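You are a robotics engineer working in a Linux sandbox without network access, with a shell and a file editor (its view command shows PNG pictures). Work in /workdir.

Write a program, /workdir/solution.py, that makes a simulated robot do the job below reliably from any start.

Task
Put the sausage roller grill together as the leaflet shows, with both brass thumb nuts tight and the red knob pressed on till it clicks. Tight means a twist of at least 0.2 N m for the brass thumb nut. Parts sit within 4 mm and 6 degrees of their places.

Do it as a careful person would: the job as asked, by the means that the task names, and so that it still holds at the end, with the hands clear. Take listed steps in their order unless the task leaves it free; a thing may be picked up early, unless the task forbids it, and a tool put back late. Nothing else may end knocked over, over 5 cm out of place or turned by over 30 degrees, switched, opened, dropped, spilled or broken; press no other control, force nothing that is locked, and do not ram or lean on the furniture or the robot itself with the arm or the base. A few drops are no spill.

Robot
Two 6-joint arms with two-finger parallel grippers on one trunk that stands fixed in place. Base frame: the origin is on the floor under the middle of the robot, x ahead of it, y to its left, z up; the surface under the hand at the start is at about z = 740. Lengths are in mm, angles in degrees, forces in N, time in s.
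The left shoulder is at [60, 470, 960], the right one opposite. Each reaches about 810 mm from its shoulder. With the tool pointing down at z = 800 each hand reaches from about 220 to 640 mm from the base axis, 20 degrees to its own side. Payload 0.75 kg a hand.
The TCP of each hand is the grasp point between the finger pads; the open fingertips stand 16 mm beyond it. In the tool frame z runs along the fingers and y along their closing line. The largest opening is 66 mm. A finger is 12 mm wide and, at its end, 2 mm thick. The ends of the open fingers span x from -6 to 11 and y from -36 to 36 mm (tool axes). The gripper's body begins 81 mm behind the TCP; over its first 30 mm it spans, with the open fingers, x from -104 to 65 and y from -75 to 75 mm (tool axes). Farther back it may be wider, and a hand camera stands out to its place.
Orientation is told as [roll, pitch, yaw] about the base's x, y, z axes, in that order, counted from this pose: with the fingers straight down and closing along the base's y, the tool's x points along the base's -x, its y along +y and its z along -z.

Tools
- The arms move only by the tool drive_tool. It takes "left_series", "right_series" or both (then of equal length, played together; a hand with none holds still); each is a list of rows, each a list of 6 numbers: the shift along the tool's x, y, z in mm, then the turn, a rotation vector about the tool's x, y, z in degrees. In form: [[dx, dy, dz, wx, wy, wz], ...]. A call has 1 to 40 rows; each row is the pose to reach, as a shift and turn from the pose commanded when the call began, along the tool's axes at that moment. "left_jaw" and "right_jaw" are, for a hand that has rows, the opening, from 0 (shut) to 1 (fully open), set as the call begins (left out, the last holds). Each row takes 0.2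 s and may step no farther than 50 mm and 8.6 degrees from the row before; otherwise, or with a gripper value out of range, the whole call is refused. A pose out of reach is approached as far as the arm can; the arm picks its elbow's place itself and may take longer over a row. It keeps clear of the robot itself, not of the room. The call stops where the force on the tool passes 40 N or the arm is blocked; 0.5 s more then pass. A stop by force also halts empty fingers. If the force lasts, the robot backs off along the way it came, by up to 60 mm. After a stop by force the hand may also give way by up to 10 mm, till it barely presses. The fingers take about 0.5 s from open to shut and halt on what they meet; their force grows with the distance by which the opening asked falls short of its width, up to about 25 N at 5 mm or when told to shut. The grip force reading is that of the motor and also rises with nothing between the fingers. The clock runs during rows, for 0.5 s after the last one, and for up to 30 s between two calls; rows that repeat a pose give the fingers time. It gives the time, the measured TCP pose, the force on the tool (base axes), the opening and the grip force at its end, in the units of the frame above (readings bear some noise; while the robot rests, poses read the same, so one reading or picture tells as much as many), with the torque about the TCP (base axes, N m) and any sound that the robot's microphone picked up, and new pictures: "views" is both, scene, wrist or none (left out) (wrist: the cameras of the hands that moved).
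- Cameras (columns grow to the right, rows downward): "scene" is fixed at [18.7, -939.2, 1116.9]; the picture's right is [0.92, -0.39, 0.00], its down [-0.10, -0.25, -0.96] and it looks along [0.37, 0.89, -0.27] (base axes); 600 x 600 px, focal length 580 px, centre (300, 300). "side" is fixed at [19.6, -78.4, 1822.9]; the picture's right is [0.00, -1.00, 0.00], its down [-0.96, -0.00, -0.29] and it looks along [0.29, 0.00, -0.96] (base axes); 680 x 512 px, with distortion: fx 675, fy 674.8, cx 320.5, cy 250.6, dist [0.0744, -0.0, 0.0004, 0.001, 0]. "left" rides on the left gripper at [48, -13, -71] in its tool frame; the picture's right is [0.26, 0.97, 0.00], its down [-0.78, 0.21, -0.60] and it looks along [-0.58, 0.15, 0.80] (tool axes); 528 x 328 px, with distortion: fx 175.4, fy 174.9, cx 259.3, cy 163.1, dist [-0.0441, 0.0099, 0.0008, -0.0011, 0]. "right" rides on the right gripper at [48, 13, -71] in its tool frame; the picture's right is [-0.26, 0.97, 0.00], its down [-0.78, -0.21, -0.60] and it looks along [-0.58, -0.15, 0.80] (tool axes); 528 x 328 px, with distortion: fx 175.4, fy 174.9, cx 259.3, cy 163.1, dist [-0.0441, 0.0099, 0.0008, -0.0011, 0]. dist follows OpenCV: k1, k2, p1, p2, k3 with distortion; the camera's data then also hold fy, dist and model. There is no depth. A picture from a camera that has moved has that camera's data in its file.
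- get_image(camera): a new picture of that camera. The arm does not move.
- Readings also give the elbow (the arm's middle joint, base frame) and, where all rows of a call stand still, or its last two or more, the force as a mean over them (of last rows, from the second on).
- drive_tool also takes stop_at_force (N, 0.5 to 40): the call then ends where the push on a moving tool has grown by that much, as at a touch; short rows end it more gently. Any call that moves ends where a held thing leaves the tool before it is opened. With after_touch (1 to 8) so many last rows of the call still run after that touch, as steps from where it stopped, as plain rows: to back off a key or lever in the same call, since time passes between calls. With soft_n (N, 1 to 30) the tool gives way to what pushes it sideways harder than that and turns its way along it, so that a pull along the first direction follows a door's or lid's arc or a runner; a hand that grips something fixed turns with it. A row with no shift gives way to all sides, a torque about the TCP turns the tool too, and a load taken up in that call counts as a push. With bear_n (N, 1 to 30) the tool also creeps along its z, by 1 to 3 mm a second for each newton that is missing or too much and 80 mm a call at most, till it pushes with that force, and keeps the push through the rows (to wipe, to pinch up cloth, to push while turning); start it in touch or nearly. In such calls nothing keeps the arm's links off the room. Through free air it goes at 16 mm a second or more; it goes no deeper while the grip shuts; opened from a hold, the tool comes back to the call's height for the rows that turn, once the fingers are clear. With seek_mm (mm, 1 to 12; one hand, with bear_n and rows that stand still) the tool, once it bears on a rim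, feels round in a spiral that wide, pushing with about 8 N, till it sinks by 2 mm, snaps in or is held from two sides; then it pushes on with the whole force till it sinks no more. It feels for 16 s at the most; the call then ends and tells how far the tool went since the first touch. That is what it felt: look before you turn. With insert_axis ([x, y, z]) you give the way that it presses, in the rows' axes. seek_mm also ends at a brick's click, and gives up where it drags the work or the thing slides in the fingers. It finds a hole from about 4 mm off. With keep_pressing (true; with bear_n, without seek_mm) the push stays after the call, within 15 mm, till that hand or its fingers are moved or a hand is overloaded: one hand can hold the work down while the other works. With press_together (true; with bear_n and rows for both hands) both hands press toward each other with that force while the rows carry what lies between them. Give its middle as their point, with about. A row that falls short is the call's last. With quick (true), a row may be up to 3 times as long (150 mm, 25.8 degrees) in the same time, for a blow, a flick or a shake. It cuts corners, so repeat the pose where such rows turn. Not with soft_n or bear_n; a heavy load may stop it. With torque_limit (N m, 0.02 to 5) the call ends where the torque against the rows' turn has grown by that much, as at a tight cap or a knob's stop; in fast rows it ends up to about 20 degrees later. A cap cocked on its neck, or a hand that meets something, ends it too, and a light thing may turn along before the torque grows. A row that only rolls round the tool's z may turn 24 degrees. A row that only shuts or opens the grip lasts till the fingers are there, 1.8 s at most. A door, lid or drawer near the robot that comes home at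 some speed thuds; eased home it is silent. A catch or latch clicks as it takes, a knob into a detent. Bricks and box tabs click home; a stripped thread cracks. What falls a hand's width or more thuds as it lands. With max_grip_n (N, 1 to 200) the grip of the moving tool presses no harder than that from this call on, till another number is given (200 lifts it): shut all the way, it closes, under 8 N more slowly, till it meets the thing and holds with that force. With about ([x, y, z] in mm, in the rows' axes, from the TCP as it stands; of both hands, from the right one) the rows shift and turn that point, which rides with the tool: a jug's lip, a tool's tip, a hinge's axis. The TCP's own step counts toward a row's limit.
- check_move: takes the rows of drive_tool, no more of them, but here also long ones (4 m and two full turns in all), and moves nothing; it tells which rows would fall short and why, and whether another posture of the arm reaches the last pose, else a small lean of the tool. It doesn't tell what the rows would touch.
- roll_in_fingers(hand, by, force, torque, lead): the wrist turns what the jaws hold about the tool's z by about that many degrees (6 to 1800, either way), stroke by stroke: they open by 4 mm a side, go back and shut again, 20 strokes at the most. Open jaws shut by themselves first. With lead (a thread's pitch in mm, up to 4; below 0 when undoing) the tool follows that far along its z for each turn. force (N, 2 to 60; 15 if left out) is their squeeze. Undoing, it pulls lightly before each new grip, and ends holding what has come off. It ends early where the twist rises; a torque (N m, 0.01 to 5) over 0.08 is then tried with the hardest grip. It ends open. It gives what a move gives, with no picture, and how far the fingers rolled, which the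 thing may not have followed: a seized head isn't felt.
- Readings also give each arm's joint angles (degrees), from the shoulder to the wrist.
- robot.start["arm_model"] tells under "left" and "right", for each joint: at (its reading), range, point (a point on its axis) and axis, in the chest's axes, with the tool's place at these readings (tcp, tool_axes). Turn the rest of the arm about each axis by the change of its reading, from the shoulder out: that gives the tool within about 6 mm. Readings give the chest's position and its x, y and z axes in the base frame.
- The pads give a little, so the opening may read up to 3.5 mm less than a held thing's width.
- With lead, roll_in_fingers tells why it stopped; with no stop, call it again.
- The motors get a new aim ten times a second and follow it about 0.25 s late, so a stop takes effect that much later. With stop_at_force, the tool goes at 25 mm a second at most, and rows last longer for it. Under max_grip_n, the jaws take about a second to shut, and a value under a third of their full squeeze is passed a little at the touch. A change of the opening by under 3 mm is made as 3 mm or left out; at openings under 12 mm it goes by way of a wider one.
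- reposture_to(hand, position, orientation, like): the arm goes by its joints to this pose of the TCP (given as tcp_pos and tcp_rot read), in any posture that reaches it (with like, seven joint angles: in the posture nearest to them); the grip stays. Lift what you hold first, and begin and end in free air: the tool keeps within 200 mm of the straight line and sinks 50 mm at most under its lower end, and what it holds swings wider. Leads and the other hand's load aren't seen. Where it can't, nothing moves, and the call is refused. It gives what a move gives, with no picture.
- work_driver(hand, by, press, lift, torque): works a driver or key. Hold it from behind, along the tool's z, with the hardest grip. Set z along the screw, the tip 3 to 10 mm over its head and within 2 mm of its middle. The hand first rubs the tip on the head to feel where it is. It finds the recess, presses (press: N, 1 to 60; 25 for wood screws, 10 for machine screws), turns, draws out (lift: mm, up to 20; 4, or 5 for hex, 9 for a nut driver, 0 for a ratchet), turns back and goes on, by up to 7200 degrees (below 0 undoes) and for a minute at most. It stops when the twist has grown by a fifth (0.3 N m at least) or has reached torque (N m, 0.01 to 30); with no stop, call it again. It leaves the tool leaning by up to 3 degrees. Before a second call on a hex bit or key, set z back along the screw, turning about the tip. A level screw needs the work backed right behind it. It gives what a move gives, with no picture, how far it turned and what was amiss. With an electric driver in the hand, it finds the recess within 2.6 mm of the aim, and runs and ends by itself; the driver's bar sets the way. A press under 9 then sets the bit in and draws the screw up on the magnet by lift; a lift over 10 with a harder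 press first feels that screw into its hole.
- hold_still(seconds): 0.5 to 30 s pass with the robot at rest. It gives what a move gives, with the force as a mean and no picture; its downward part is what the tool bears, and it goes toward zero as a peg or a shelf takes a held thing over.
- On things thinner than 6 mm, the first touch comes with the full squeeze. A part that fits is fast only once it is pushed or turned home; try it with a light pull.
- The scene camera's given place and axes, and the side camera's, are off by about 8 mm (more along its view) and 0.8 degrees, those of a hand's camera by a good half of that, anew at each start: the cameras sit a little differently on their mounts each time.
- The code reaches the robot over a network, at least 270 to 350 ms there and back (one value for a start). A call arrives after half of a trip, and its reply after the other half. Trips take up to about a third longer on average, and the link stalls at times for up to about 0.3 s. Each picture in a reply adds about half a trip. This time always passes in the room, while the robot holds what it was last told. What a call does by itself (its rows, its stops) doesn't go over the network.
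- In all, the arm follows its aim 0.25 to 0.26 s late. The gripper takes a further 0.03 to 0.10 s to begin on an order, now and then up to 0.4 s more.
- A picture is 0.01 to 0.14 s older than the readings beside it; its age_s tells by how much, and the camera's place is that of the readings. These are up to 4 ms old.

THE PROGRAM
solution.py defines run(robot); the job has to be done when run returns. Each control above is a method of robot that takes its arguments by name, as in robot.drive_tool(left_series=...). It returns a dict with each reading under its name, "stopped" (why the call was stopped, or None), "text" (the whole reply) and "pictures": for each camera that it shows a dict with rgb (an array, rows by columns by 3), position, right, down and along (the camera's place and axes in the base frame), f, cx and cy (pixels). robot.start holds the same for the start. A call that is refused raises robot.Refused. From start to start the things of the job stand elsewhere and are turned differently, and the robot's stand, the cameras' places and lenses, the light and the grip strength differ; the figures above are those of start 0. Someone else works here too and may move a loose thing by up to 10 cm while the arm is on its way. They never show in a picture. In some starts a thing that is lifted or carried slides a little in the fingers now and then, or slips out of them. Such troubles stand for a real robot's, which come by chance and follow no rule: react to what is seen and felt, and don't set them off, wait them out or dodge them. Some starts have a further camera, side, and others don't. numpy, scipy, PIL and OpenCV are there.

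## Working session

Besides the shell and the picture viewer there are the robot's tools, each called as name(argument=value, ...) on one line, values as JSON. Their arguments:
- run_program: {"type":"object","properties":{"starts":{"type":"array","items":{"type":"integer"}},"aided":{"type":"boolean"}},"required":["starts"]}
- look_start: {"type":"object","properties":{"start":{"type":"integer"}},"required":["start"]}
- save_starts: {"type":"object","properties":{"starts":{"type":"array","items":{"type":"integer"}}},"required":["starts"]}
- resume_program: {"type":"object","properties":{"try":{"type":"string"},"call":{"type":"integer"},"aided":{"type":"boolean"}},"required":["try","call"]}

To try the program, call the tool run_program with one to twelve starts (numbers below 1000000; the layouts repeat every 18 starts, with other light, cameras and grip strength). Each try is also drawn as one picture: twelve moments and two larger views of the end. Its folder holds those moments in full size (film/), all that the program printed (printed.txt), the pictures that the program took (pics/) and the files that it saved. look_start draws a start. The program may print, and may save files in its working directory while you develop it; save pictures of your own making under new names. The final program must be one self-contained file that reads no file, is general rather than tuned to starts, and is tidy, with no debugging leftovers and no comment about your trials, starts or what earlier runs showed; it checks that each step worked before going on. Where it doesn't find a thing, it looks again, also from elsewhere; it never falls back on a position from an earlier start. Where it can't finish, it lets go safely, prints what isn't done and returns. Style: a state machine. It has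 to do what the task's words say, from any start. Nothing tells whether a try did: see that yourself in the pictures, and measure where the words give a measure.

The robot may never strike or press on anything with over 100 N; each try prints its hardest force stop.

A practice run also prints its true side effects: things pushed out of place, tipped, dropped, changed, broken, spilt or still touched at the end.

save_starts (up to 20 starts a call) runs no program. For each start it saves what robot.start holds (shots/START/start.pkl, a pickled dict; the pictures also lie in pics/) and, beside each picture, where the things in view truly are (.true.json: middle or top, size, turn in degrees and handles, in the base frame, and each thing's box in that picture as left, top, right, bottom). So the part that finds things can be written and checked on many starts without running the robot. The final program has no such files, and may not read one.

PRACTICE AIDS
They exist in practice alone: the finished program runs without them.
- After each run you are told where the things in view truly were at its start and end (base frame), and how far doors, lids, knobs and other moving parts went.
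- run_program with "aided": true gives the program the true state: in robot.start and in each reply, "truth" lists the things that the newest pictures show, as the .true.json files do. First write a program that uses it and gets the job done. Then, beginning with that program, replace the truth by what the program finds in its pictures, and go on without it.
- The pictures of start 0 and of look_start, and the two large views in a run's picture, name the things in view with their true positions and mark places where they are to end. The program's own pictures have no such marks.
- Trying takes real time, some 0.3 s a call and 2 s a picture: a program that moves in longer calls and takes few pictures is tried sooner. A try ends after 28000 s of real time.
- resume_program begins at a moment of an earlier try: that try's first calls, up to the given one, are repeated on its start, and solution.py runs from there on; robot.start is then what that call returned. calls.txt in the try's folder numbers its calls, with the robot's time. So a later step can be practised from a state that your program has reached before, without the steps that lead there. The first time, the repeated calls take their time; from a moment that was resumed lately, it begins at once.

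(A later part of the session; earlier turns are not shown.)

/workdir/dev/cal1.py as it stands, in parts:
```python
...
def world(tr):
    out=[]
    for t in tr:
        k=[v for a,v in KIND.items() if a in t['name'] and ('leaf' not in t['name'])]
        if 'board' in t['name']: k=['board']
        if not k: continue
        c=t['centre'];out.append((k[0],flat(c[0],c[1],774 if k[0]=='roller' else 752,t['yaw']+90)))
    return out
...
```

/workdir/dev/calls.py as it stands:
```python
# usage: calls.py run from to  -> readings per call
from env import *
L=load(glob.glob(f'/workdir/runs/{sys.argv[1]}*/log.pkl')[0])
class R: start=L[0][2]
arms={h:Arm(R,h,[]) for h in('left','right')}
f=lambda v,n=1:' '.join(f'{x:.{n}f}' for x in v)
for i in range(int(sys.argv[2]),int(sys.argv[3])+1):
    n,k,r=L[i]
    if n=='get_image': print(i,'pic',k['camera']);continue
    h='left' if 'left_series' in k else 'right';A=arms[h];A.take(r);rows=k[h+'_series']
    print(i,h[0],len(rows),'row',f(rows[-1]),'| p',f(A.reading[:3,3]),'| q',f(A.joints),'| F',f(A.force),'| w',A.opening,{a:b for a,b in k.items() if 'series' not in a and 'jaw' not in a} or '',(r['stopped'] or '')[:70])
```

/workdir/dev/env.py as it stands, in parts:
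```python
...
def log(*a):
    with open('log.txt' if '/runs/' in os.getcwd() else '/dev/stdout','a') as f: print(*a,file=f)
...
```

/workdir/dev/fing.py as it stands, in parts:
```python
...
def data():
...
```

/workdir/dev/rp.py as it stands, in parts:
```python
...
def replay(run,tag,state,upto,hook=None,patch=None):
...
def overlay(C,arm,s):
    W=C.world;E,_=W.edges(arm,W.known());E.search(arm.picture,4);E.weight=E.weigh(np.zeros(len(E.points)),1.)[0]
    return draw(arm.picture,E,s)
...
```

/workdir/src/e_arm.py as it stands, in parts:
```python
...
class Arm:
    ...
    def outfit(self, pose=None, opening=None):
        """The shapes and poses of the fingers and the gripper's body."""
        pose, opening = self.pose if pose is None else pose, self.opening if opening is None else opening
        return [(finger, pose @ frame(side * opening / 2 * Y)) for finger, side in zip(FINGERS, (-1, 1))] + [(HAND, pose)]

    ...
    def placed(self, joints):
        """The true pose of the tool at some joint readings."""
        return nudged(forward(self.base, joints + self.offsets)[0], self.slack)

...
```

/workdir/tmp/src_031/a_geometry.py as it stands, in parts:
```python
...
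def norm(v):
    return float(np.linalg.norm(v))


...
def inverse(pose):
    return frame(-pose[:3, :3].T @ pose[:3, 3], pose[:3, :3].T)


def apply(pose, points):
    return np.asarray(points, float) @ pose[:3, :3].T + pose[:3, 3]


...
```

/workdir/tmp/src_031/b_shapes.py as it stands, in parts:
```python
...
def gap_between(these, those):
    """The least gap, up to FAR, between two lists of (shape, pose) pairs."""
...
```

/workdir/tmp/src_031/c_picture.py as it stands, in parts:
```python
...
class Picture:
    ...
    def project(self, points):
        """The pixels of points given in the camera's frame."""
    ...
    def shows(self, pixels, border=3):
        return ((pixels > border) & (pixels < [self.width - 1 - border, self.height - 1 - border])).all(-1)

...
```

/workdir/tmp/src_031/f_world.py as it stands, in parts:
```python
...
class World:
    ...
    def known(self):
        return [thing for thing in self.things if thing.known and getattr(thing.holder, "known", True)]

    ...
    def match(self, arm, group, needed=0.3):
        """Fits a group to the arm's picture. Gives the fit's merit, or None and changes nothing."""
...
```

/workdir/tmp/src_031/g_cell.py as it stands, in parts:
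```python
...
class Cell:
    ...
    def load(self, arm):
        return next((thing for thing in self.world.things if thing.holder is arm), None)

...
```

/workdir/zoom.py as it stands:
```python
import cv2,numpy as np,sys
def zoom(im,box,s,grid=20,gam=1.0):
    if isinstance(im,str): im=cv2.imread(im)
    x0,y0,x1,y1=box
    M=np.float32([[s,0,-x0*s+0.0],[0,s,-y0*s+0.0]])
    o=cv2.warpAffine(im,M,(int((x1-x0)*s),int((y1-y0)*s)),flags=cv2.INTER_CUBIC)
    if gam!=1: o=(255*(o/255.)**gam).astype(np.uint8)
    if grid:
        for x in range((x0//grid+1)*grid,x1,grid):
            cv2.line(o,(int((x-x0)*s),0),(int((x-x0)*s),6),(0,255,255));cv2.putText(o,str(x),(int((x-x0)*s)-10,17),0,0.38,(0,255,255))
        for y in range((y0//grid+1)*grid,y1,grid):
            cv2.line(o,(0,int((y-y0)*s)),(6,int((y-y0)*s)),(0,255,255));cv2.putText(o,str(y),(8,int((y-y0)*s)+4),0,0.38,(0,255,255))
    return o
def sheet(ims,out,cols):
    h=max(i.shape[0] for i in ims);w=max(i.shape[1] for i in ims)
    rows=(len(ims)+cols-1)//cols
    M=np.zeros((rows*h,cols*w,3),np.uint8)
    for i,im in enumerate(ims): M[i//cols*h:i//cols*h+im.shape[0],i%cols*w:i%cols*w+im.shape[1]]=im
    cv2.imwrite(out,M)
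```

```bash
cd /workdir && sed -n '454,475p;690,720p;815,834p' runs/031_start64/log.txt | cut -c1-140; grep "stroke h" runs/031_start64/log.txt | awk '{printf "%s/%s/%s ", $3,$4,$NF}'
```

```text
strokes right 54.99999999999999 -102.0 -168.0
      track nut 0 0.58/37 6.5 [-0.1 -0.  -0.2 -0.1  0.   0. ]
      track nut 1 0.58/37 6.6 [-0.6 -0.9 -0.6 -1.1  0.3  0. ]
      track nut 0 0.51/42 4.3 [ 0.  -0.1  0.5 -0.   0.  -0. ]
      settle [-1.3 -0.5 -1.6 -0.1  0.2 -0.4] [-12.6  -7.3   1.1] 
      settle [-0.7 -0.1 -0.9 -0.3 -0.2 -0.1] [-8.3 -4.5  1.5] 
  at [-0.7 -0.1 -0.9 -0.3 -0.2 -0.1]
  stroke h 5.9 0.51 w 25.3 to -168 [ 0.3 -0.4 -1.1] [-7.8 -8.6  1.3] [0.32 0.03 0.13] -0.31
      track nut 0 0.58/42 7.3 [-0.1  0.  -0.  -0.   0.   0. ]
      settle [-1.2  0.2  1.  -1.3 -0.1 -0.1] [-12.   -4.8   0.7] 
      settle [-2.2  1.6 -2.3 -0.5  0.2  0.7] [-11.   -4.9   1.7] 
      settle [ 0.   1.   0.7  0.4 -0.2  0.2] [16.9  8.5 -3.5] 
  at [ 0.   1.   0.7  0.4 -0.2  0.2]
  stroke h 5.7 0.58 w 25.4 to -168 [0.9 0.  1.5] [-8.5 -9.1  0.2] [0.23 0.1  0.14] -0.17
      track nut 0 0.57/42 7.1 [ 0.  -0.   0.2 -0.   0.  -0. ]
      settle [ 1.1 -2.6  0.6 -1.  -0.7  0.1] [-12.3  -4.9   0.8] 
      settle [ 0.2  1.8  2.3  0.1 -0.3  0.3] [4.6 2.5 1.5] 
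      settle [-0.6  0.1  0.  -0.1  0.1  0.4] [10.8  4.1 -2.3] 
  at [-0.6  0.1  0.  -0.1  0.1  0.4]
  stroke h 5.8 0.57 w 25.3 to -169 [1.1 0.  0.1] [-6.8 -7.8  2.2] [0.26 0.08 0.14] -0.22
      track nut 0 0.56/42 6.4 [ 0.1 -0.   0.3  0.   0.  -0. ]
      settle [ 0.1 -2.1 -3.4 -1.2  0.   0.3] [-12.5  -6.2   1.1] 
    tighten -136 [ 0.7  0.2  0.9 -0.2 -0.   0.4] [ 8.8  5.8 -0.1] [ 0.28 -0.14  0.19] -0.02 25.9
    tighten -140 [ 0.1 -0.1  1.2 -0.  -0.1  0.3] [-4.6 -4.5 -0.2] [ 0.22 -0.04  0.22] -0.02 25.9
  stroke h 0.0 0.61 w 25.9 to -167 [ 0.9 -0.5  1. ] [-8.1 -8.6  0.5] [0.07 0.01 0.35] 0.27
      track nut 0 0.58/42 7.7 [-0.1  0.   0.  -0.  -0.   0. ]
      settle [ 1.6 -2.7  1.1  0.5 -0.2 -0.9] [-11.8  -5.2   1.8] 
      settle [ 0.   0.1  1.4 -0.  -0.5  0.2] [-9.5 -5.5  2.4] 
  at [ 0.   0.1  1.4 -0.  -0.5  0.2]
stopped: stopped in row 5 (right hand): the torque grew by the amount asked; the commanded pose is now the measured one
  stroke h 0.0 0.58 w 25.4 to -129 [0.3 0.7 1.5] [-4.2 -1.2 -0.7] [-0.13 -0.32 -0.1 ] 0.34
    tighten -133 [0.5 0.3 1.5 0.2 0.  0.2] [15.6  9.2 -3.3] [-0.07  0.21  0.23] 0.13 25.6
    tighten -137 [-0.   0.   1.8  0.6  0.3 -0.1] [ 3.6  1.9 -5.2] [ 0.26 -0.21  0.18] 0.04 25.9
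    tighten -141 [-0.9 -0.4  1.6  0.6  0.4 -0.2] [-7.9 -7.   0.6] [ 0.24 -0.04  0.25] -0.01 25.9
    tighten -145 [-0.9 -0.3  1.6  0.4  0.4 -0.2] [-9.1 -8.3  0.5] [ 0.27 -0.03  0.29] -0.03 25.8
  stroke h 0.0 0.58 w 25.9 to -167 [ 1.3 -0.1  1.7] [-6.6 -8.4 -0.9] [0.05 0.   0.4 ] 0.35
      track nut 0 0.55/42 5.8 [-0.1  0.   0.1 -0.  -0.1  0. ]
      settle [ 2.6 -3.9  1.2  0.6 -0.1 -0.9] [-11.2  -5.3   2.2] 
      settle [-0.7  1.1  0.5  0.  -0.   0.1] [-12.   -6.4   1.9] 
      settle [-0.3  1.7  0.7  0.1 -0.2  0.3] [-3.8 -1.8  1.4] 
      settle [ 1.2 -0.8  0.8  0.1 -0.4  0.2] [ 9.4  5.6 -3.7] 
  at [ 1.2 -0.8  0.8  0.1 -0.4  0.2]
  stroke h 0.1 0.55 w 25.9 to -168 [0.6 0.3 0.5] [-5.8 -8.5  2.1] [0.07 0.03 0.3 ] 0.22
      track nut 0 0.59/42 7.8 [-0.   0.  -0.1 -0.  -0.   0. ]
      settle [ 1.1 -2.6  0.5  0.2  0.  -1.2] [-11.4  -6.1   1.8] 
      settle [-1.1  0.2  0.6  0.1  0.3 -0. ] [-12.4  -6.3   3. ] 
      settle [-0.5  1.2  0.4  0.   0.2  0.2] [-13.1  -5.    2.4] 
  at [-0.5  1.2  0.4  0.   0.2  0.2]
  stroke h 0.0 0.59 w 25.7 to -168 [1.4 0.3 0. ] [-7.9 -9.7  2.7] [ 0.14 -0.03  0.24] 0.05
      ODD body 0.07/65
      track nut 0 0.30/38 None [0. 0. 0. 0. 0. 0.]
TROUBLE in fasten: the nut is no longer between the fingers
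checkpoint trouble674 call 674
      track nut 0 0.64/42 10.1 [-0.  0.  0. -0. -0.  0.]
      settle [ 2.2 -3.   1.4  0.3 -0.4 -0.8] [-12.4  -6.1   1.3] 
      settle [ 0.1  0.8  0.7  0.1 -0.   0.1] [-12.8  -6.2   2.2] 
  at [ 0.1  0.8  0.7  0.1 -0.   0.1]
stopped: stopped in row 3 (right hand): the torque grew by the amount asked; the commanded pose is now the measured one
  stroke h 0.0 0.64 w 25.5 to -119 [-0.   0.5  1.1] [-3.3 -1.7 -1.5] [ 0.   -0.14 -0.09] 0.07
    tighten -123 [ 0.2  0.3  1.  -0.4 -0.6  0.9] [15.6  7.6 -6.8] [0.13 0.28 0.44] 0.01 25.5
    tighten -127 [-0.1  0.   1.  -0.4 -0.2  0.5] [12.5  5.4 -4.7] [0.08 0.26 0.4 ] 0.06 25.8
    tighten -131 [-0.3 -0.3  0.9 -0.3 -0.3  0.5] [13.7  7.4 -4.8] [0.06 0.26 0.25] -0.05 25.9
  stroke h 0.0 0.64 w 25.7 to -168 [-0.2 -0.1  1.5] [-10.5 -10.1   0.3] [ 0.06 -0.12  0.33] 0.27
      track nut 0 0.58/42 7.5 [-0.   0.   0.1 -0.  -0.   0. ]
      settle [ 3.  -3.3  0.7  0.5 -0.6 -1. ] [-12.1  -4.8   1.9] 
      settle [ 0.4  1.   0.8 -0.1 -0.2  0.2] [-13.7  -5.4   1.4] 
      settle [-0.7  0.9  0.4  0.  -0.2  0.6] [15.9  6.5 -3. ] 
  at [-0.7  0.9  0.4  0.  -0.2  0.6]
  stroke h 0.1 0.58 w 25.7 to -168 [ 0.1 -0.1  0.8] [-8.2 -9.5  1.7] [-0.03 -0.12  0.24] 0.3
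      ODD body 0.28/62
      track nut 0 0.27/38 None [0. 0. 0. 0. 0. 0.]
TROUBLE in fasten: the nut is no longer between the fingers
checkpoint trouble785 call 785
5.9/0.51/-0.31 5.7/0.58/-0.17 5.8/0.57/-0.22 5.9/0.56/-0.2 5.8/0.61/-0.23 5.6/0.61/-0.26 5.1/0.57/-0.05 5.1/0.57/-0.14 5.2/0.58/-0.11 4.8/0.61/-0.21 4.7/0.61/-0.25 4.5/0.56/-0.18 4.3/0.59/-0.25 4.1/0.62/-0.14 3.9/0.57/-0.21 3.8/0.58/-0.21 3.6/0.57/-0.23 3.5/0.57/-0.17 3.3/0.54/-0.06 2.9/0.58/-0.22 2.8/0.58/-0.26 2.8/0.58/0.0 2.6/0.57/-0.09 2.3/0.59/-0.13 2.1/0.60/-0.34 1.9/0.54/-0.09 1.8/0.57/0.05 1.7/0.59/-0.01 1.5/0.57/-0.06 1.2/0.59/-0.19 0.9/0.57/-0.24 0.8/0.61/-0.02 0.6/0.59/-0.26 0.5/0.50/-0.26 0.3/0.60/-0.07 0.1/0.57/0.07 0.0/0.61/-0.1 0.0/0.61/0.27 0.0/0.58/0.34 0.0/0.58/0.35 0.1/0.55/0.22 0.0/0.59/0.05 0.0/0.59/0.08 0.0/0.59/0.37 0.0/0.59/-0.11 0.0/0.59/0.1 0.1/0.62/0.21 0.1/0.62/-0.01 0.0/0.62/0.09 0.0/0.62/0.26 0.0/0.58/0.08 0.0/0.58/-0.09 0.0/0.55/0.06 0.0/0.55/0.4 0.0/0.64/0.07 0.0/0.64/0.27 0.1/0.58/0.3 0.0/0.60/0.36 0.0/0.56/0.28 0.0/0.56/0.19 0.1/0.59/0.28 0.1/0.59/0.25 0.1/0.60/-0.21 0.1/0.60/0.39 0.0/0.58/0.05 0.0/0.58/0.14 0.1/0.58/0.18 0.0/0.54/0.07 0.0/0.54/0.08 0.1/0.58/0.15 0.1/0.58/0.31 0.1/0.53/0.11 0.1/0.53/0.13 0.1/0.61/-0.12 0.1/0.61/0.26 0.0/0.58/0.05 0.0/0.58/0.17 0.1/0.61/0.06 0.1/0.61/0.06 0.1/0.63/0.1 0.1/0.63/-0.04 0.2/0.59/0.13 0.2/0.59/0.02 0.1/0.61/-0.12 0.1/0.61/0.16 0.0/0.60/0.09 0.0/0.60/0.02 0.0/0.62/-0.17 0.0/0.62/0.28 0.0/0.59/0.08 0.0/0.59/-0.11 0.0/0.62/-0.04 0.0/0.62/0.23 0.0/0.56/0.01 0.0/0.56/0.17 0.1/0.58/0.1 0.1/0.58/0.19 0.2/0.61/-0.07 0.2/0.61/0.25 0.0/0.56/0.02 0.0/0.56/-0.09 0.0/0.57/-0.1 0.0/0.57/0.34 0.0/0.60/-0.13 0.0/0.60/0.27 0.1/0.56/0.09 0.1/0.56/0.28 0.1/0.60/0.14 0.1/0.60/0.02 0.0/0.60/-0.1 0.0/0.60/0.3 0.0/0.62/-0.18 0.0/0.62/0.27 0.1/0.55/0.16 0.1/0.55/0.11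 0.2/0.58/0.23 0.0/0.35/-0.04 0.0/0.35/0.35 0.1/0.56/0.12 6.1/0.66/-0.09 5.7/0.68/-0.05 5.3/0.68/-0.01 5.3/0.65/-0.01 4.8/0.65/-0.09 4.4/0.63/-0.07 4.2/0.68/0.03 3.6/0.61/0.02 3.5/0.65/-0.04 2.9/0.68/0.02 2.9/0.66/-0.01 2.6/0.66/-0.04 2.1/0.68/-0.02 2.1/0.67/-0.03 2.0/0.64/-0.05 1.4/0.63/0.0 1.3/0.67/-0.0 0.9/0.66/-0.03 1.3/0.67/-0.03 1.1/0.65/0.06 1.1/0.65/-0.08 
```

```bash
cd /workdir && sed -n '1456,1510p' runs/031_start64/log.txt | cut -c1-160; cat dev/rp.py
```

```text
      track knob 1 0.81/52 21.3 [ 0.7  0.9  0.1  0.  -0.  -0. ]
== fetch the knob 2541.8 call 1401
plan [('l', 45, [-6.0, 0.0, 23.0]), ('l', 45, [-6.0, 0.0, 23.0])]
      ODD board 0.20/176
      ODD body 0.28/96
      track knob 0 0.71/49 12.7 [ 1.6 -0.8  0.5 -0.  -0.  -0. ]
      track knob 1 0.73/48 15.3 [ 2.7 -1.3  0.3  0.  -0.  -0. ]
      ODD board 0.14/157
      track knob 0 0.70/59 16.1 [-0.3  0.6  0.3  0.  -0.  -0. ]
      settle [ 0.1 -1.5 -1.4 -0.   0.1 -0.2] [-1.8  5.6  4.2] 
      settle [ 0.6 -1.2 -1.6 -0.1  0.3 -0.1] [ 2.7 -6.5 -5.8] 
      settle [ 0.6 -1.3  0.4 -0.2  0.4  0. ] [ 3.8 -7.5 -5.5] 
      settle [ 0.1  0.4  0.7 -0.1  0.3 -0. ] [ 3.1 -8.3 -6. ] 
  gripped knob 34.1 [-0.1  0.4  0.7 -0.2  0.3 -0. ]
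      ODD body 0.31/110
      track knob 0 0.66/66 15.9 [-0.2 -0.1 -1.5 -0.1  0.8  0.1]
      track knob 1 0.65/66 16.4 [ 0.1 -0.1 -2.1 -0.1  1.1  0.1]
== fit the knob 2566.6 call 1413
      track knob 0 0.65/65 15.9 [ 0.2 -0.  -0.  -0.   0.6  0. ]
      track knob 1 0.65/65 15.9 [ 0.3 -0.  -0.1 -0.   0.7  0. ]
      settle [ 0.8 -0.4  1.9  0.2  0.2  0. ] [ 1.5 -1.5  2.8] 
      settle [-0.5 -0.5 -2.5  0.   0.1 -0.1] [ 0.7 -1.9  2. ] 
      settle [-0.8 -0.1 -3.   0.6 -0.  -0.4] [ 5.3 -5.7 -3.6] 
      settle [-0.9 -0.9 -1.1  0.3  0.  -0.5] [-0.6  1.  -4.2] 
      track knob 0 0.68/65 17.8 [ 0.2  0.  -0.2 -0.   0.2  0. ]
      track knob 1 0.68/65 18.2 [ 0.2  0.  -0.3 -0.   0.3  0. ]
  steer [[0.1, 0.2, 0.2]] 0.46/84
      track knob 0 0.66/65 17.2 [ 0. -0. -0. -0.  0.  0.]
      track knob 1 0.66/65 17.2 [ 0.1 -0.  -0.  -0.   0.   0.1]
  lowered [[-0.7, 1.2, -0.0]] [-5.9  3.3  7.4]
      track knob 0 0.33/65 -4.3 [-0.2 -0.  -0.3 -0.1  0.   0.1]
      track knob 1 0.51/57 4.7 [ 0.1  0.  -3.9  0.   8.9 -0. ]
  lowered [[-0.5, 1.0, -0.2]] [-0.2  0.   9.7]
TROUBLE in fit: the knob lies too badly in the fingers
checkpoint trouble1426 call 1426
== recover the knob 2592.3 call 1426
stopped: stopped in row 4 (left hand): the force on the tool passed its limit at 40 N (the readings are from after the stop); the commanded pose is now the meas
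TROUBLE in recover: stopped in row 4 (left hand): the force on the tool passed its limit at 40 N (the readings are from after the stop); the commanded pose is n
checkpoint trouble1429 call 1429
== recover the knob 2598.4 call 1429
      track knob 0 0.61/75 14.0 [ 1.2  0.   1.   0.   1.  -0. ]
      track knob 1 0.59/57 10.7 [ 1.1  0.   1.1 -0.   0.5 -0. ]
# usage: rp.py run checkpoint state cols scale call...   replays with the present code, drawing the model on some pictures
from env import *
import env
def replay(run,tag,state,upto,hook=None,patch=None):
    R=Replay(run,upto);A=resume(R,run,tag);R.i=R.n
    class N:
        def __get__(s,o,t): return o.i
        def __set__(s,o,v): pass
    Replay.n=N()
    env.save=lambda *a:None
    ol=Cell.look
    def look(s,arm,*a,**k):
        r=ol(s,arm,*a,**k)
        if hook: hook(s,arm,R.i)
        return r
    Cell.look=look;A.take_stock=getattr(A,state)
    if patch: patch(A)
    try: A.run()
    except Done as e: print('end',e)
    Cell.look=ol
    return A
def overlay(C,arm,s):
    W=C.world;E,_=W.edges(arm,W.known());E.search(arm.picture,4);E.weight=E.weigh(np.zeros(len(E.points)),1.)[0]
    return draw(arm.picture,E,s)
if __name__=='__main__':
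    run,tag,state,cols,s,*calls=sys.argv[1:];calls=sorted(map(int,calls));ims=[];s=float(s);last=calls[-1]+12
    env.log=lambda *a:None
    def hook(C,arm,i):
        if calls and i>=calls[0]:
            calls.pop(0);im=overlay(C,arm,s);cv2.putText(im,str(i),(4,im.shape[0]-6),0,.6,(0,255,255),2);ims.append(im)
    replay(run,tag,state,last,hook);sheet(ims,'/workdir/tmp/a.png',int(cols))
```

```bash
cd /workdir && cat > dev/t33.py <<'EOF'
import re,sys,glob
for run in sys.argv[1:]:
    print(run)
    for l in open(glob.glob(f'/workdir/runs/{run}*/log.txt')[0]):
        if l.startswith('strokes'): print('\n',l.strip(),end=': ')
        m=re.match(r'  stroke h (\S+) .* to (\S+) \[.*\] \[(.*)\] \[(.*)\] (\S+)',l)
        if m: print(f"{m[1]}@{m[2]}:{float(m[4].split()[2]):.2f}",end=' ')
        m=re.match(r'    tighten (\S+) \[.*\] \[(.*)\] \[(.*)\] (\S+)',l)
        if m and '-t' in sys.argv[0]: print(f"({float(m[3].split()[2]):.2f})",end=' ')
    print()
EOF
python dev/t33.py 031_start64 026_start64 031_start36 026_start47 | cut -c1-1500
```

```text
031_start64

 strokes right 54.99999999999999 -102.0 -168.0: 5.9@-168:0.13 5.7@-168:0.14 5.8@-169:0.14 5.9@-169:0.11 5.8@-168:0.15 5.6@-168:0.10 5.1@-168:0.16 5.1@-168:0.14 5.2@-168:0.18 4.8@-169:0.15 4.7@-168:0.10 4.5@-169:0.15 4.3@-168:0.10 4.1@-168:0.20 3.9@-168:0.15 3.8@-168:0.11 3.6@-169:0.14 3.5@-168:0.14 3.3@-169:0.16 2.9@-169:0.15 2.8@-168:0.11 2.8@-168:0.18 2.6@-168:0.19 2.3@-168:0.10 2.1@-169:0.07 1.9@-168:0.13 1.8@-168:0.23 1.7@-168:0.17 1.5@-168:0.17 1.2@-168:0.10 0.9@-168:0.09 0.8@-168:0.15 0.6@-168:0.10 0.5@-167:0.11 0.3@-168:0.16 0.1@-168:0.24 0.0@-124:-0.22 0.0@-167:0.35 0.0@-129:-0.10 0.0@-167:0.40 0.1@-168:0.30 0.0@-168:0.24 
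 strokes right 54.99999999999999 -102.0 -168.0: 0.0@-134:-0.29 0.0@-168:0.52 0.0@-120:-0.14 0.0@-150:-0.16 0.1@-119:-0.14 0.1@-148:-0.21 0.0@-123:-0.20 0.0@-167:0.39 0.0@-122:-0.23 0.0@-156:-0.18 0.0@-137:-0.28 0.0@-168:0.45 0.0@-119:-0.09 0.0@-168:0.33 0.1@-168:0.24 
 strokes right 54.99999999999999 -102.0 -168.0: 0.0@-168:0.24 0.0@-129:-0.10 0.0@-168:0.30 0.1@-126:-0.06 0.1@-167:0.35 0.1@-124:-0.27 0.1@-167:0.34 0.0@-104:0.03 0.0@-146:-0.12 0.1@-168:0.28 0.0@-120:-0.23 0.0@-152:-0.16 0.1@-120:-0.13 0.1@-167:0.37 0.1@-119:-0.10 0.1@-147:-0.11 0.1@-105:-0.34 0.1@-168:0.29 0.0@-120:-0.09 0.0@-168:0.23 0.1@-121:-0.02 0.1@-150:-0.10 0.1@-120:-0.12 0.1@-151:-0.20 0.2@-120:-0.18 0.2@-149:-0.25 0.1@-106:-0.30 0.1@-167:0.33 0.0@-120:-0.16 0.0@-149:-0.22 0.0@-105:-0.25 0.0@-168:0.30 0.0@-121:-0.23 0.0@-148:-0.33 0.0@-104:-0.27 0.0@-168:0.26 0.0@-119:-0.29 0.0@-168:0.28 0.1@-122:-0.17 0.1@-167:0.27 0.2@-123:-0.17 0.2@-168:0.36 0.0@-121:-0.16 0.0@-149:-0.30 0.0@-105:-0.31 0.0@-168:0.33 0.0@-104:-0.13 0.0@-168:0.32 0.1@-128:-0.13 0.1@-168:0.33 0.1@-130:-0.19 0.1@-151:-0.15 0.0@-104:-0.29 0.0@-168:0.32 0.0@-104:-0.29 0.0@-168:0.24 0.1@-119:-0.12 0.1@-149:-0.14 0.2@-168:0.24 0.0@-119:-0.27 0.0@-167:0.38 0.1@-104:-0.07 
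 strokes right 19.999999999999993 -93.0 -201.0: 6.1@-202:0.03 5.7@-201:0.05 5.3@-201:0.09 5.3@-201:0.09 4.8@-201:0.00 4.4@-201:0.04 4.2@-202:0.12 3.6@-201:0.08 3.5@-201:0.08 2.9@-201:0.07 2.9@-201:0.08 2.6@-202:0.06 2.1@-201:0.06 2.1@-201:0.04 2.0@-201:0.06 1.4@-201:0.07 1.3@-201:0.08 0.9@-201:0.03 1.3@-201:0.05 1.1@-201:0.15 1.1@-113:-0.15 
026_start64

 strokes right 50.0 -108.0 -162.0: 5.9@-162:0.14 5.7@-163:0.12 5.4@-162:0.08 
 strokes right 54.99999999999999 -102.0 -168.0: 5.6@-168:0.09 5.5@-168:0.20 5.3@-168:0.16 5.1@-168:0.10 5.0@-168:0.10 4.8@-168:0.21 4.8@-168:0.13 4.7@-168:0.15 4.6@-168:0.14 4.4@-168:0.19 4.1@-168:0.07 3.8@-169:0.13 3.9@-168:0.09 3.7@-168:0.14 3.4@-168:0.11 3.3@-168:0.12 3.1@-168:0.15 3.0@-168:0.13 2.9@-168:0.10 2.7@-168:0.12 2.4@-168:0.16 2.2@-168:0.08 1.9@-168:0.12 1.7@-168:0.10 1.6@-168:0.16 1.7@-168:0.11 1.3@-168:0.18 1.0@-168:0.11 0.9@-168:0.16 0.8@-168:0.10 0.5@-168:0.09 0.3@-168:0.11 0.0@-151:-0.23 0.2@-168:0.17 
 strokes right 54.99999999999999 -102.0 -168.0: 0.0@-147:0.02 0.0@-105:-0.19 0.0@-168:0.24 0.0@-135:-0.10 
 strokes right 19.999999999999993 -93.0 -201.0: 6.1@-201:0.05 5.7@-201:0.03 5.1@-201:0.04 4.9@-201:0.08 4.5@-201:0.09 4.2@-202:0.05 4.3@-201:0.03 3.9@-200:0.10 3.8@-201:0.06 3.5@-201:0.06 3.2@-201:0.06 2.7@-201:0.07 2.5@-201:0.02 2.4@-201:0.04 1.9@-201:0.10 1.7@-201:0.08 1.4@-201:0.09 1.0@-201:0.08 0.6@-201:0.08 0.0@-196:-0.19 0.0@-96:-0.12 
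031_start36

 strokes left 0.0 216.0 -114.0: 
 strokes left 0.0 216.0 -114.0: 4.8@-114:0.04 4.0@-114:0.03 3.2@-114:0.04 2.3@-114:0.01 1.6@-113:0.06 0.7@-114:0.04 0.0@23:-0.15 
 strokes right 50.0 -168.0 -258.0: 5.3@-259:0.10 5.0@-259:0.05 4.7@-258:0.15 4.7@-259:0.10 4.3@-259:0.09 3.9@-258:0.09 3.6@-258:0.13 3.5@-258:0.12 3.1@-258:0.13 3.2@-258:0.11 2.5@-258:0.17 2.3@-258:0.09 2.4@-258:0.13 1.9@-258:0.17 2.1@-258:0.17 1.2@-258:0.10 1.2@-258:0.18 0.8@-258:0.08 0.6@-258:0.14 0.4@-258:0.09 0.0@-258:0.08 0.0@-258:0.18 0.0@-258:0.18 0.0@-258:0.17 0.0@-191:-0.13 0.0@-251:-0.27 0.0@-258:0.31 0.0@-257:0.25 0.0@-189:-0.09 0.0@-258:0.30 0.0@-213:-0.09 0.0@-258:0.36 0.0@-187:-0.03 0.0@-258:0.28 0.0@-187:-0.03 0.0@-245:-0.18 0.0@-188:-0.09 0.0@-258:0.35 0.0@-257:0.35 0.0@-170:-0.18 0.0@-226:-0.10 
026_start47

 strokes right 19.999999999999993 -24.0 -132.0: 5.8@-132:0.09 5.0@-132:0.09 4.8@-132:0.11 4.4@-132:0.10 4.1@-132:0.08 4.0@-132:0.03 3.7@-132:0.10 3.3@-131:0.05 3.1@-132:0.08 2.6@-132:0.06 2.5@-132:0.04 1.9@-132:0.05 1.7@-131:0.05 1.4@-132:0.06 1.1@-132:0.08 0.7@-132:0.09 0.5@-132:0.06 0.0@-132:0.09 0.0@-132:0.07 0.0@-132:0.12 0.0@-47:-0.21 
 strokes right 0.0 90.0 -240.0: 6.2@-240:-0.01 5.4@-240:-0.02 4.5@-240:0.02 3.6@-240:0.00 2.7@-240:0.04 1.8@-240:0.05 0.9@-110:-0.22 
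```

```bash
cd /workdir/dev && export OMP_NUM_THREADS=1 OPENBLAS_NUM_THREADS=1 && python calls.py 031_start64 1412 1434 | cut -c1-190; python - <<'EOF'
from env import *
for run in sorted(glob.glob('/workdir/runs/031*')+glob.glob('/workdir/runs/026*')):
    L=load(run+'/log.pkl');print(os.path.basename(run),[max([r[h+'_finger_force'] for n,k,r in L[:400] if h+'_finger_force' in r]) for h in ('left','right')],end='; ')
EOF
```

```text
1412 l 3 row -20.9 -4.0 -22.2 -0.0 -0.2 0.6 | p 363.5 -30.5 802.6 | q -69.2 54.9 -14.2 68.9 34.8 -106.6 | F 3.3 -7.8 -4.8 | w 34.1  
1413 pic left
1414 l 13 row -189.3 85.5 105.1 11.3 0.7 15.0 | p 586.0 -13.5 877.2 | q -43.7 65.5 -51.3 8.1 29.3 -12.2 | F 0.7 -1.1 2.3 | w 34.1  
1415 pic left
1416 l 3 row 18.4 -1.6 16.7 0.6 -0.4 -0.1 | p 585.5 -15.3 854.5 | q -43.7 67.4 -50.6 7.9 26.5 -12.1 | F 1.5 -1.5 2.8 | w 34.1  
1417 l 2 row 1.4 0.1 0.7 -0.0 0.2 0.0 | p 584.1 -15.5 850.1 | q -43.8 67.5 -49.7 7.9 25.3 -12.2 | F 0.7 -1.9 2.0 | w 34.1  
1418 l 2 row -18.9 -0.4 -13.4 0.1 -1.8 -0.1 | p 583.9 -15.0 849.6 | q -43.8 67.5 -49.8 8.1 25.6 -11.8 | F 5.3 -5.7 -3.6 | w 34.1  
1419 l 2 row -1.8 -0.1 -1.2 0.0 -0.2 -0.0 | p 583.8 -15.8 851.4 | q -43.8 67.4 -49.9 7.8 25.7 -11.7 | F -0.6 1.0 -4.2 | w 34.1  
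1420 l 2 row -1.0 0.9 -0.6 -0.0 -0.1 -0.1 | p 584.1 -15.5 852.0 | q -43.8 67.4 -49.9 7.8 25.7 -11.8 | F 3.5 -2.9 -3.6 | w 34.1  
1421 pic left
1422 l 24 row 27.4 1.7 19.2 -0.2 1.6 -0.1 | p 584.7 -16.7 848.1 | q -43.9 67.8 -49.6 9.2 24.4 -13.4 | F -5.9 3.3 7.4 | w 34.1  
1423 pic left
1424 l 24 row 9.7 0.9 7.2 0.2 0.4 0.4 | p 586.6 -18.2 845.4 | q -43.8 68.3 -49.5 8.8 22.8 -12.6 | F -0.2 0.0 9.7 | w 34.1  
1425 pic left
1426 l 1 row -25.9 -0.9 -16.8 0.1 -2.1 -0.1 | p 585.7 -17.7 844.5 | q -43.8 68.2 -49.5 8.5 23.1 -12.7 | F 6.0 -5.9 -5.6 | w 34.0  
1427 r 3 row 0.0 0.0 0.0 0.0 0.0 0.0 | p 320.0 -420.7 1041.5 | q 8.4 -6.3 10.7 3.1 85.9 -7.2 | F -1.7 0.0 -0.9 | w 65.8  
1428 r 3 row -3.9 1.5 -43.6 -0.0 0.4 -0.4 | p 322.3 -421.0 1083.7 | q 8.3 -6.0 2.3 3.0 93.9 -7.1 | F -5.6 -0.8 -4.8 | w 65.8  
1429 l 16 row 197.0 117.6 -123.0 26.8 13.5 27.7 | p 582.1 -10.6 856.2 | q -43.6 67.8 -53.7 6.4 33.3 -10.4 | F 5.2 -5.0 1.9 | w 34.1  stopped in row 4 (left hand): the force on the tool passe
1430 r 3 row 0.0 0.0 0.0 0.0 0.0 0.0 | p 323.1 -420.6 1085.1 | q 8.4 -5.8 1.9 3.0 94.1 -7.0 | F -1.4 -0.5 -0.6 | w 65.8  
1431 r 3 row 0.6 2.0 -44.7 0.1 0.0 -0.4 | p 320.7 -421.5 1128.5 | q 8.4 -5.0 -7.2 2.9 102.6 -6.9 | F -5.1 -1.1 -4.4 | w 65.8  
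1432 l 17 row 193.9 115.5 -96.5 25.8 6.1 29.1 | p 487.1 201.7 799.7 | q -20.1 46.0 0.0 -59.4 37.7 103.1 | F 0.3 0.4 1.7 | w 34.1  
1433 pic left
1434 l 7 row 20.7 4.3 25.7 0.2 -0.0 -0.0 | p 486.6 201.3 771.8 | q -19.9 50.1 -0.3 -64.5 36.6 109.0 | F -14.0 7.3 17.7 | w 34.1 {'stop_at_force': 25} 
026_start20 [33.6, 33.7]; 026_start21 [27.8, 27.5]; 026_start25 [33.7, 33.7]; 026_start34 [23.5, 23.9]; 026_start36 [0.2, 3.2]; 026_start47 [33.8, 33.7]; 026_start63 [28.9, 28.8]; 026_start64 [33.8, 33.8]; 031_start21 [27.6, 27.5]; 031_start36 [27.7, 27.8]; 031_start49 [31.2, 31.4]; 031_start50 [30.5, 30.9]; 031_start52 [33.6, 33.7]; 031_start53 [0.2, 0.3]; 031_start63 [28.6, 28.8]; 031_start64 [33.5, 33.6]; 
```

```bash
cd /workdir/dev && export OMP_NUM_THREADS=1 OPENBLAS_NUM_THREADS=1 && python rp.py 031_start64 theknob fetch 2 1.6 1415 1422 1424 1426
```

```text
Trouble in fit: the knob lies too badly in the fingers
Trouble in recover: stopped in row 4 (left hand): the force on the tool passed its limit at 40 N (the readings are from after the stop); the commanded pose is now the measured one
end 1435 drive_tool
```

View /workdir/tmp/a.png

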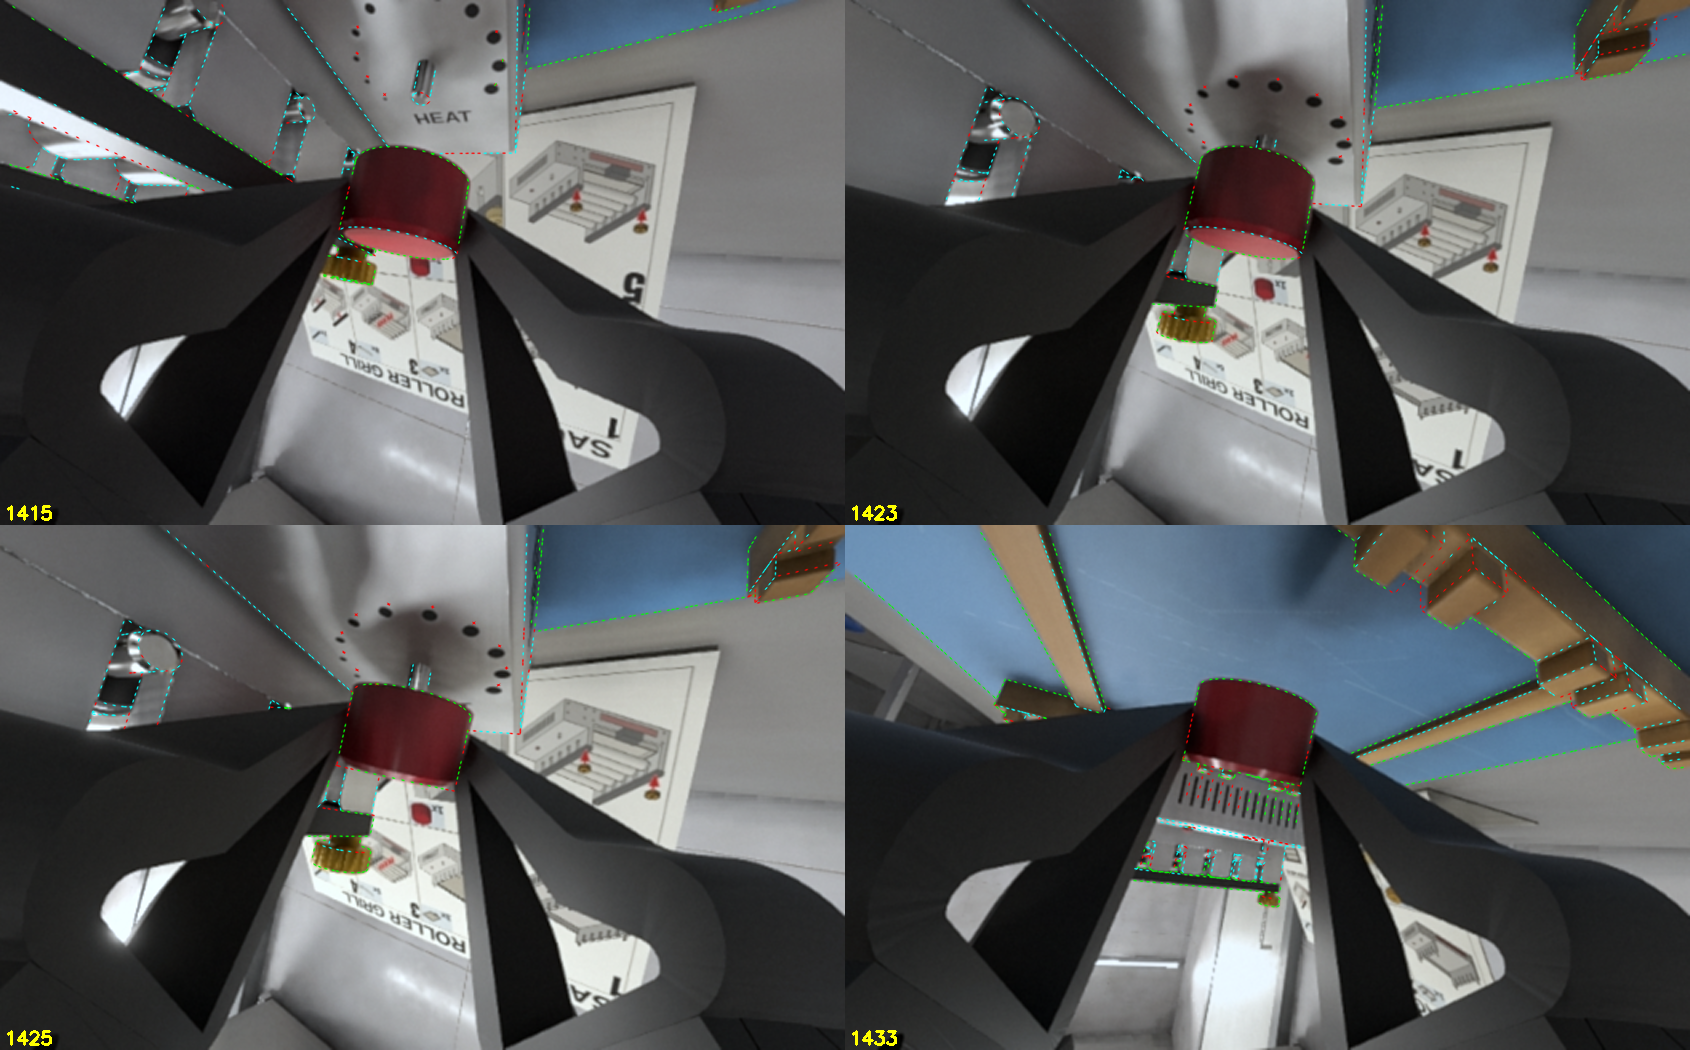

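```bash
cd /workdir/dev && export OMP_NUM_THREADS=1 OPENBLAS_NUM_THREADS=1 && cat t24.py; cat > t34.py <<'EOF'
from rp import *
env.log=lambda *a:None
of=Arm.follow
def follow(s,way,*a,**k):
    if s.robot.i+1 in (1429,1432):
        C=CC[0];t=C.load(s)
        for q in way[:8]:
            p=s.placed(q);print(q.round(),p[:3,3].round(),[round(gap_between([o],[(x.shape,x.pose) for x in C.world.known() if x is not t]),1) for o in s.outfit(p)+[(t.shape,p@t.local)]])
    return of(s,way,*a,**k)
Arm.follow=follow;CC=[]
replay('031_start64','trouble1426','recover',1434,None,CC.append)
EOF
python t34.py
```

```text
from rp import *
env.log=lambda *a:None
of=Arm.follow;CELL=[None]
def follow(s,way,*a,**k):
    C=CELL[0]
    if C and len(way)>8:
        load=C.load(s);oth=[(t.shape,t.pose) for t in C.world.known() if t is not load and t.kind!='board']
        g=[(min(gap_between(s.outfit(s.placed(q)),oth),30),gap_between([(load.shape,s.placed(q)@load.local)],oth) if load else 30,apply(s.placed(q)@load.local,load.shape.skin)[:,2].min() if load else 999) for q in way[2:-2]]
        g=np.array(g)
        if g[:,:2].min()<12: print(s.robot.i+1,s.name,len(way),load and load.kind,g.min(0).round(),g[:,:2].min(1).argmin())
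    return of(s,way,*a,**k)
Arm.follow=follow
def patch(A): CELL[0]=A
replay('026_start63','bar2','fetch',264,None,patch)
[-44.  66. -51.   8.  27. -12.] [592.  -6. 876.] [np.float64(10.4), np.float64(28.1), np.float64(28.0), np.float64(15.5)]
[-44.  63. -53.   7.  31. -11.] [592.  -6. 908.] [np.float64(19.0), 30.0, 30.0, np.float64(17.2)]
[-44.  62. -56.   7.  36. -11.] [592.  -6. 939.] [30.0, 30.0, 30.0, 30.0]
[-41.  58. -51.   1.  39.  -0.] [591.  24. 940.] [30.0, 30.0, 30.0, 30.0]
[-38.  54. -45.  -5.  41.  10.] [586.  54. 941.] [30.0, 30.0, 30.0, 30.0]
[-35.  50. -40. -10.  43.  20.] [577.  84. 942.] [30.0, 30.0, 30.0, 30.0]
[-32.  46. -34. -16.  45.  31.] [565. 112. 943.] [30.0, 30.0, 30.0, 30.0]
[-29.  42. -27. -22.  47.  42.] [550. 139. 943.] [30.0, 30.0, 30.0, 30.0]
Trouble in recover: stopped in row 4 (left hand): the force on the tool passed its limit at 40 N (the readings are from after the stop); the commanded pose is now the measured one
[-44.  66. -55.   6.  37. -10.] [586.  -1. 884.] [np.float64(15.5), 30.0, 30.0, np.float64(19.8)]
[-44.  64. -58.   6.  41. -10.] [586.  -1. 912.] [np.float64(23.1), 30.0, 30.0, np.float64(22.6)]
[-44.  64. -62.   6.  46.  -9.] [586.  -1. 941.] [30.0, 30.0, 30.0, 30.0]
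[-41.  60. -57.   0.  47.   0.] [584.  25. 942.] [30.0, 30.0, 30.0, 30.0]
[-38.  56. -50.  -5.  48.  11.] [580.  53. 942.] [30.0, 30.0, 30.0, 30.0]
[-35.  52. -43. -11.  49.  22.] [571.  82. 943.] [30.0, 30.0, 30.0, 30.0]
[-32.  47. -36. -17.  50.  32.] [560. 110. 943.] [30.0, 30.0, 30.0, 30.0]
[-29.  43. -29. -23.  50.  44.] [546. 137. 943.] [30.0, 30.0, 30.0, 30.0]
end 1435 drive_tool
```

```bash
cd /workdir/dev && export OMP_NUM_THREADS=1 OPENBLAS_NUM_THREADS=1 && cat > t35.py <<'EOF'
from rp import *
env.log=lambda *a:None
ims=[];data=[]
def hook(C,arm,i):
    p=apply(inverse(arm.camera)@C.body.pose,np.r_[SPINDLE[:2],BOX_TOP]);px=arm.picture.project(p[None])[0]
    if p[2]>0 and norm(p)<190 and arm.picture.shows(px[None],30)[0] and (C.thing.holder is arm) and len(ims)<n0+3:
        s=5;im=overlay(C,arm,s);x,y=(px*s).astype(int);im=cv2.copyMakeBorder(im,400,400,400,400,0)[y+400-200:y+400+220,x+400-280:x+400+280].copy();cv2.putText(im,f'{i} {norm(p):.0f}',(4,20),0,.6,(0,255,255),2);ims.append(im)
        data.append((arm.picture.data,inverse(C.body.pose)@arm.camera))
for run in ('031_start36','031_start64'):
    n0=len(ims);replay(run,'theknob','fetch',10**6,hook)
sheet(ims,'/workdir/tmp/a.png',3);pickle.dump(data,open('../tmp/dial.pkl','wb'))
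EOF
python t35.py
```

```text
Done: the knob
The grill is put together.Traceback (most recent call last):
  File "/workdir/dev/t35.py", line 10, in <module>
    n0=len(ims);replay(run,'theknob','fetch',10**6,hook)
                ~~~~~~^^^^^^^^^^^^^^^^^^^^^^^^^^^^^^^^^^
  File "/workdir/dev/rp.py", line 18, in replay
    try: A.run()
         ~~~~~^^
  File "/workdir/src/k_machine.py", line 41, in run
    state = state()
  File "/workdir/src/k_machine.py", line 78, in fetch
    self.pick(self.thing, pick)
    ~~~~~~~~~^^^^^^^^^^^^^^^^^^
  File "/workdir/src/i_handling.py", line 39, in pick
    self.close_in(thing, stance)
    ~~~~~~~~~~~~~^^^^^^^^^^^^^^^
  File "/workdir/src/i_handling.py", line 15, in close_in
    if not self.look(arm, thing):
           ~~~~~~~~~^^^^^^^^^^^^
  File "/workdir/dev/rp.py", line 13, in look
    r=ol(s,arm,*a,**k)
  File "/workdir/src/g_cell.py", line 69, in look
    arm.take_picture()
    ~~~~~~~~~~~~~~~~^^
  File "/workdir/src/e_arm.py", line 87, in take_picture
    self.picture = Picture(reply["pictures"][self.name])
                           ~~~~~~~~~~~~~~~~~^^^^^^^^^^^
KeyError: 'right'
```

View /workdir/tmp/a.png

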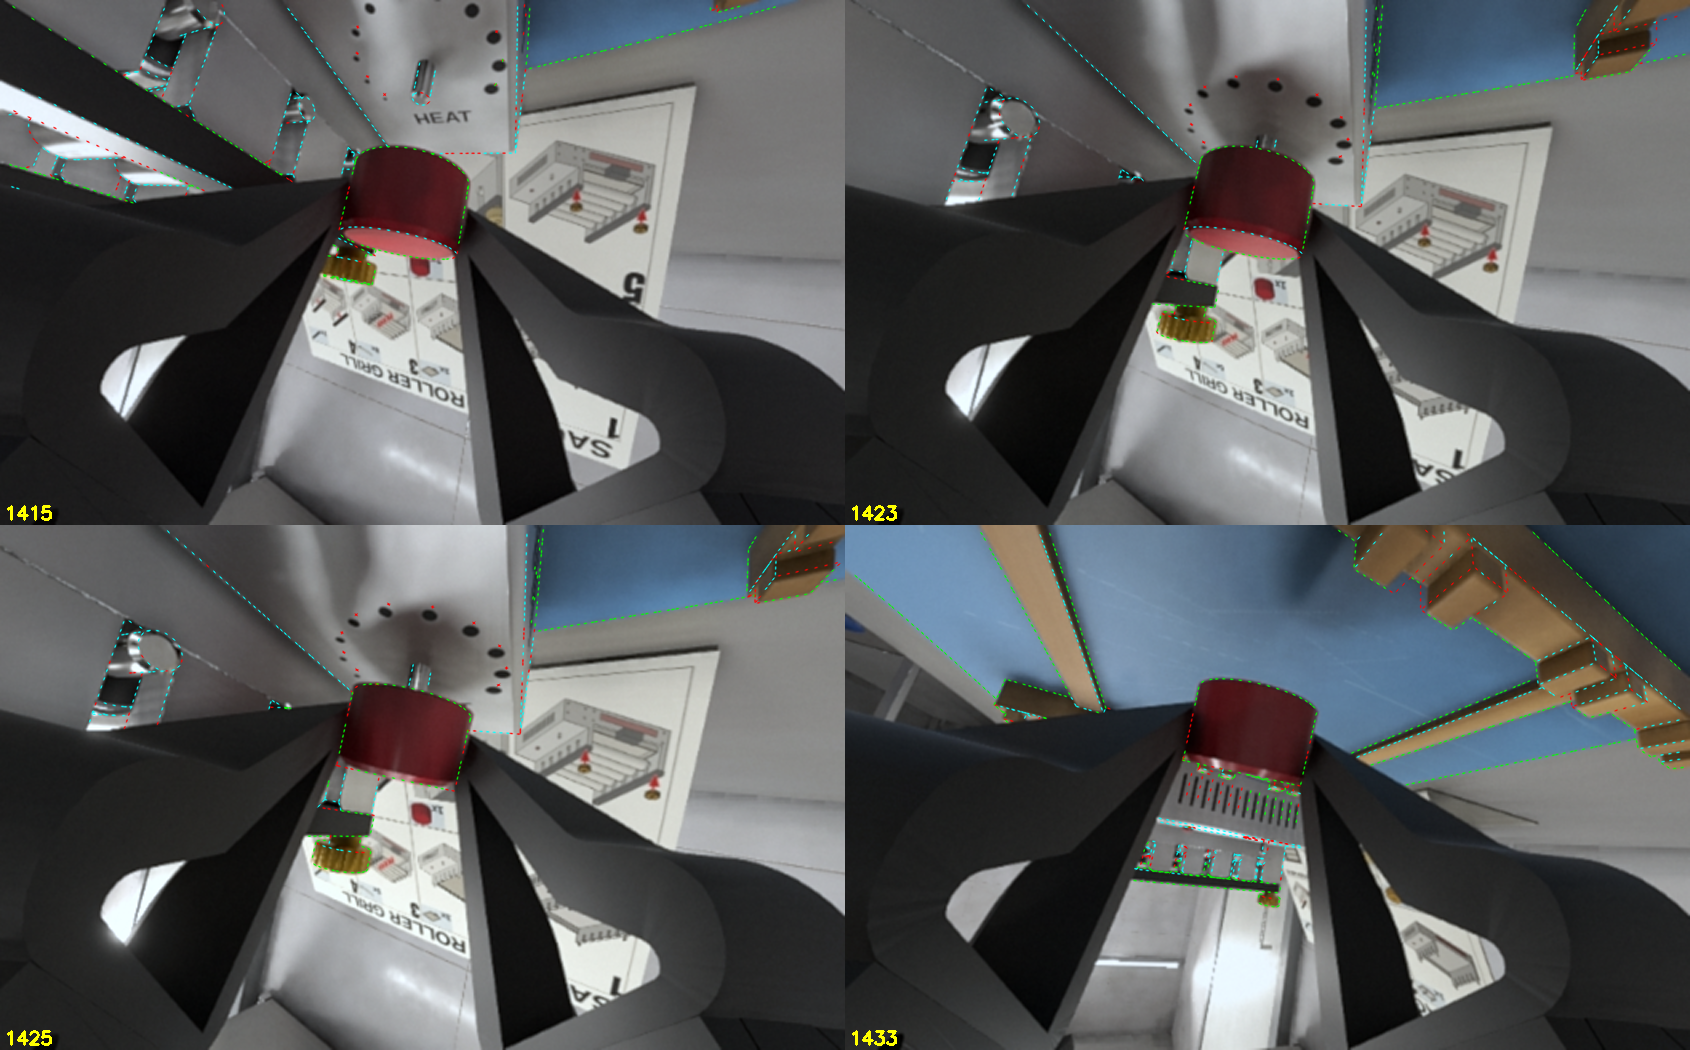

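```bash
cd /workdir/dev && export OMP_NUM_THREADS=1 OPENBLAS_NUM_THREADS=1 && sed -i 's/^    Cell.look=ol$/    Cell.look=ol;del Replay.n/' rp.py && python t35.py
```

```text
Done: the knob
The grill is put together.
Trouble in fit: the knob lies too badly in the fingers
Trouble in recover: stopped in row 4 (left hand): the force on the tool passed its limit at 40 N (the readings are from after the stop); the commanded pose is now the measured one
end 1435 drive_tool
```

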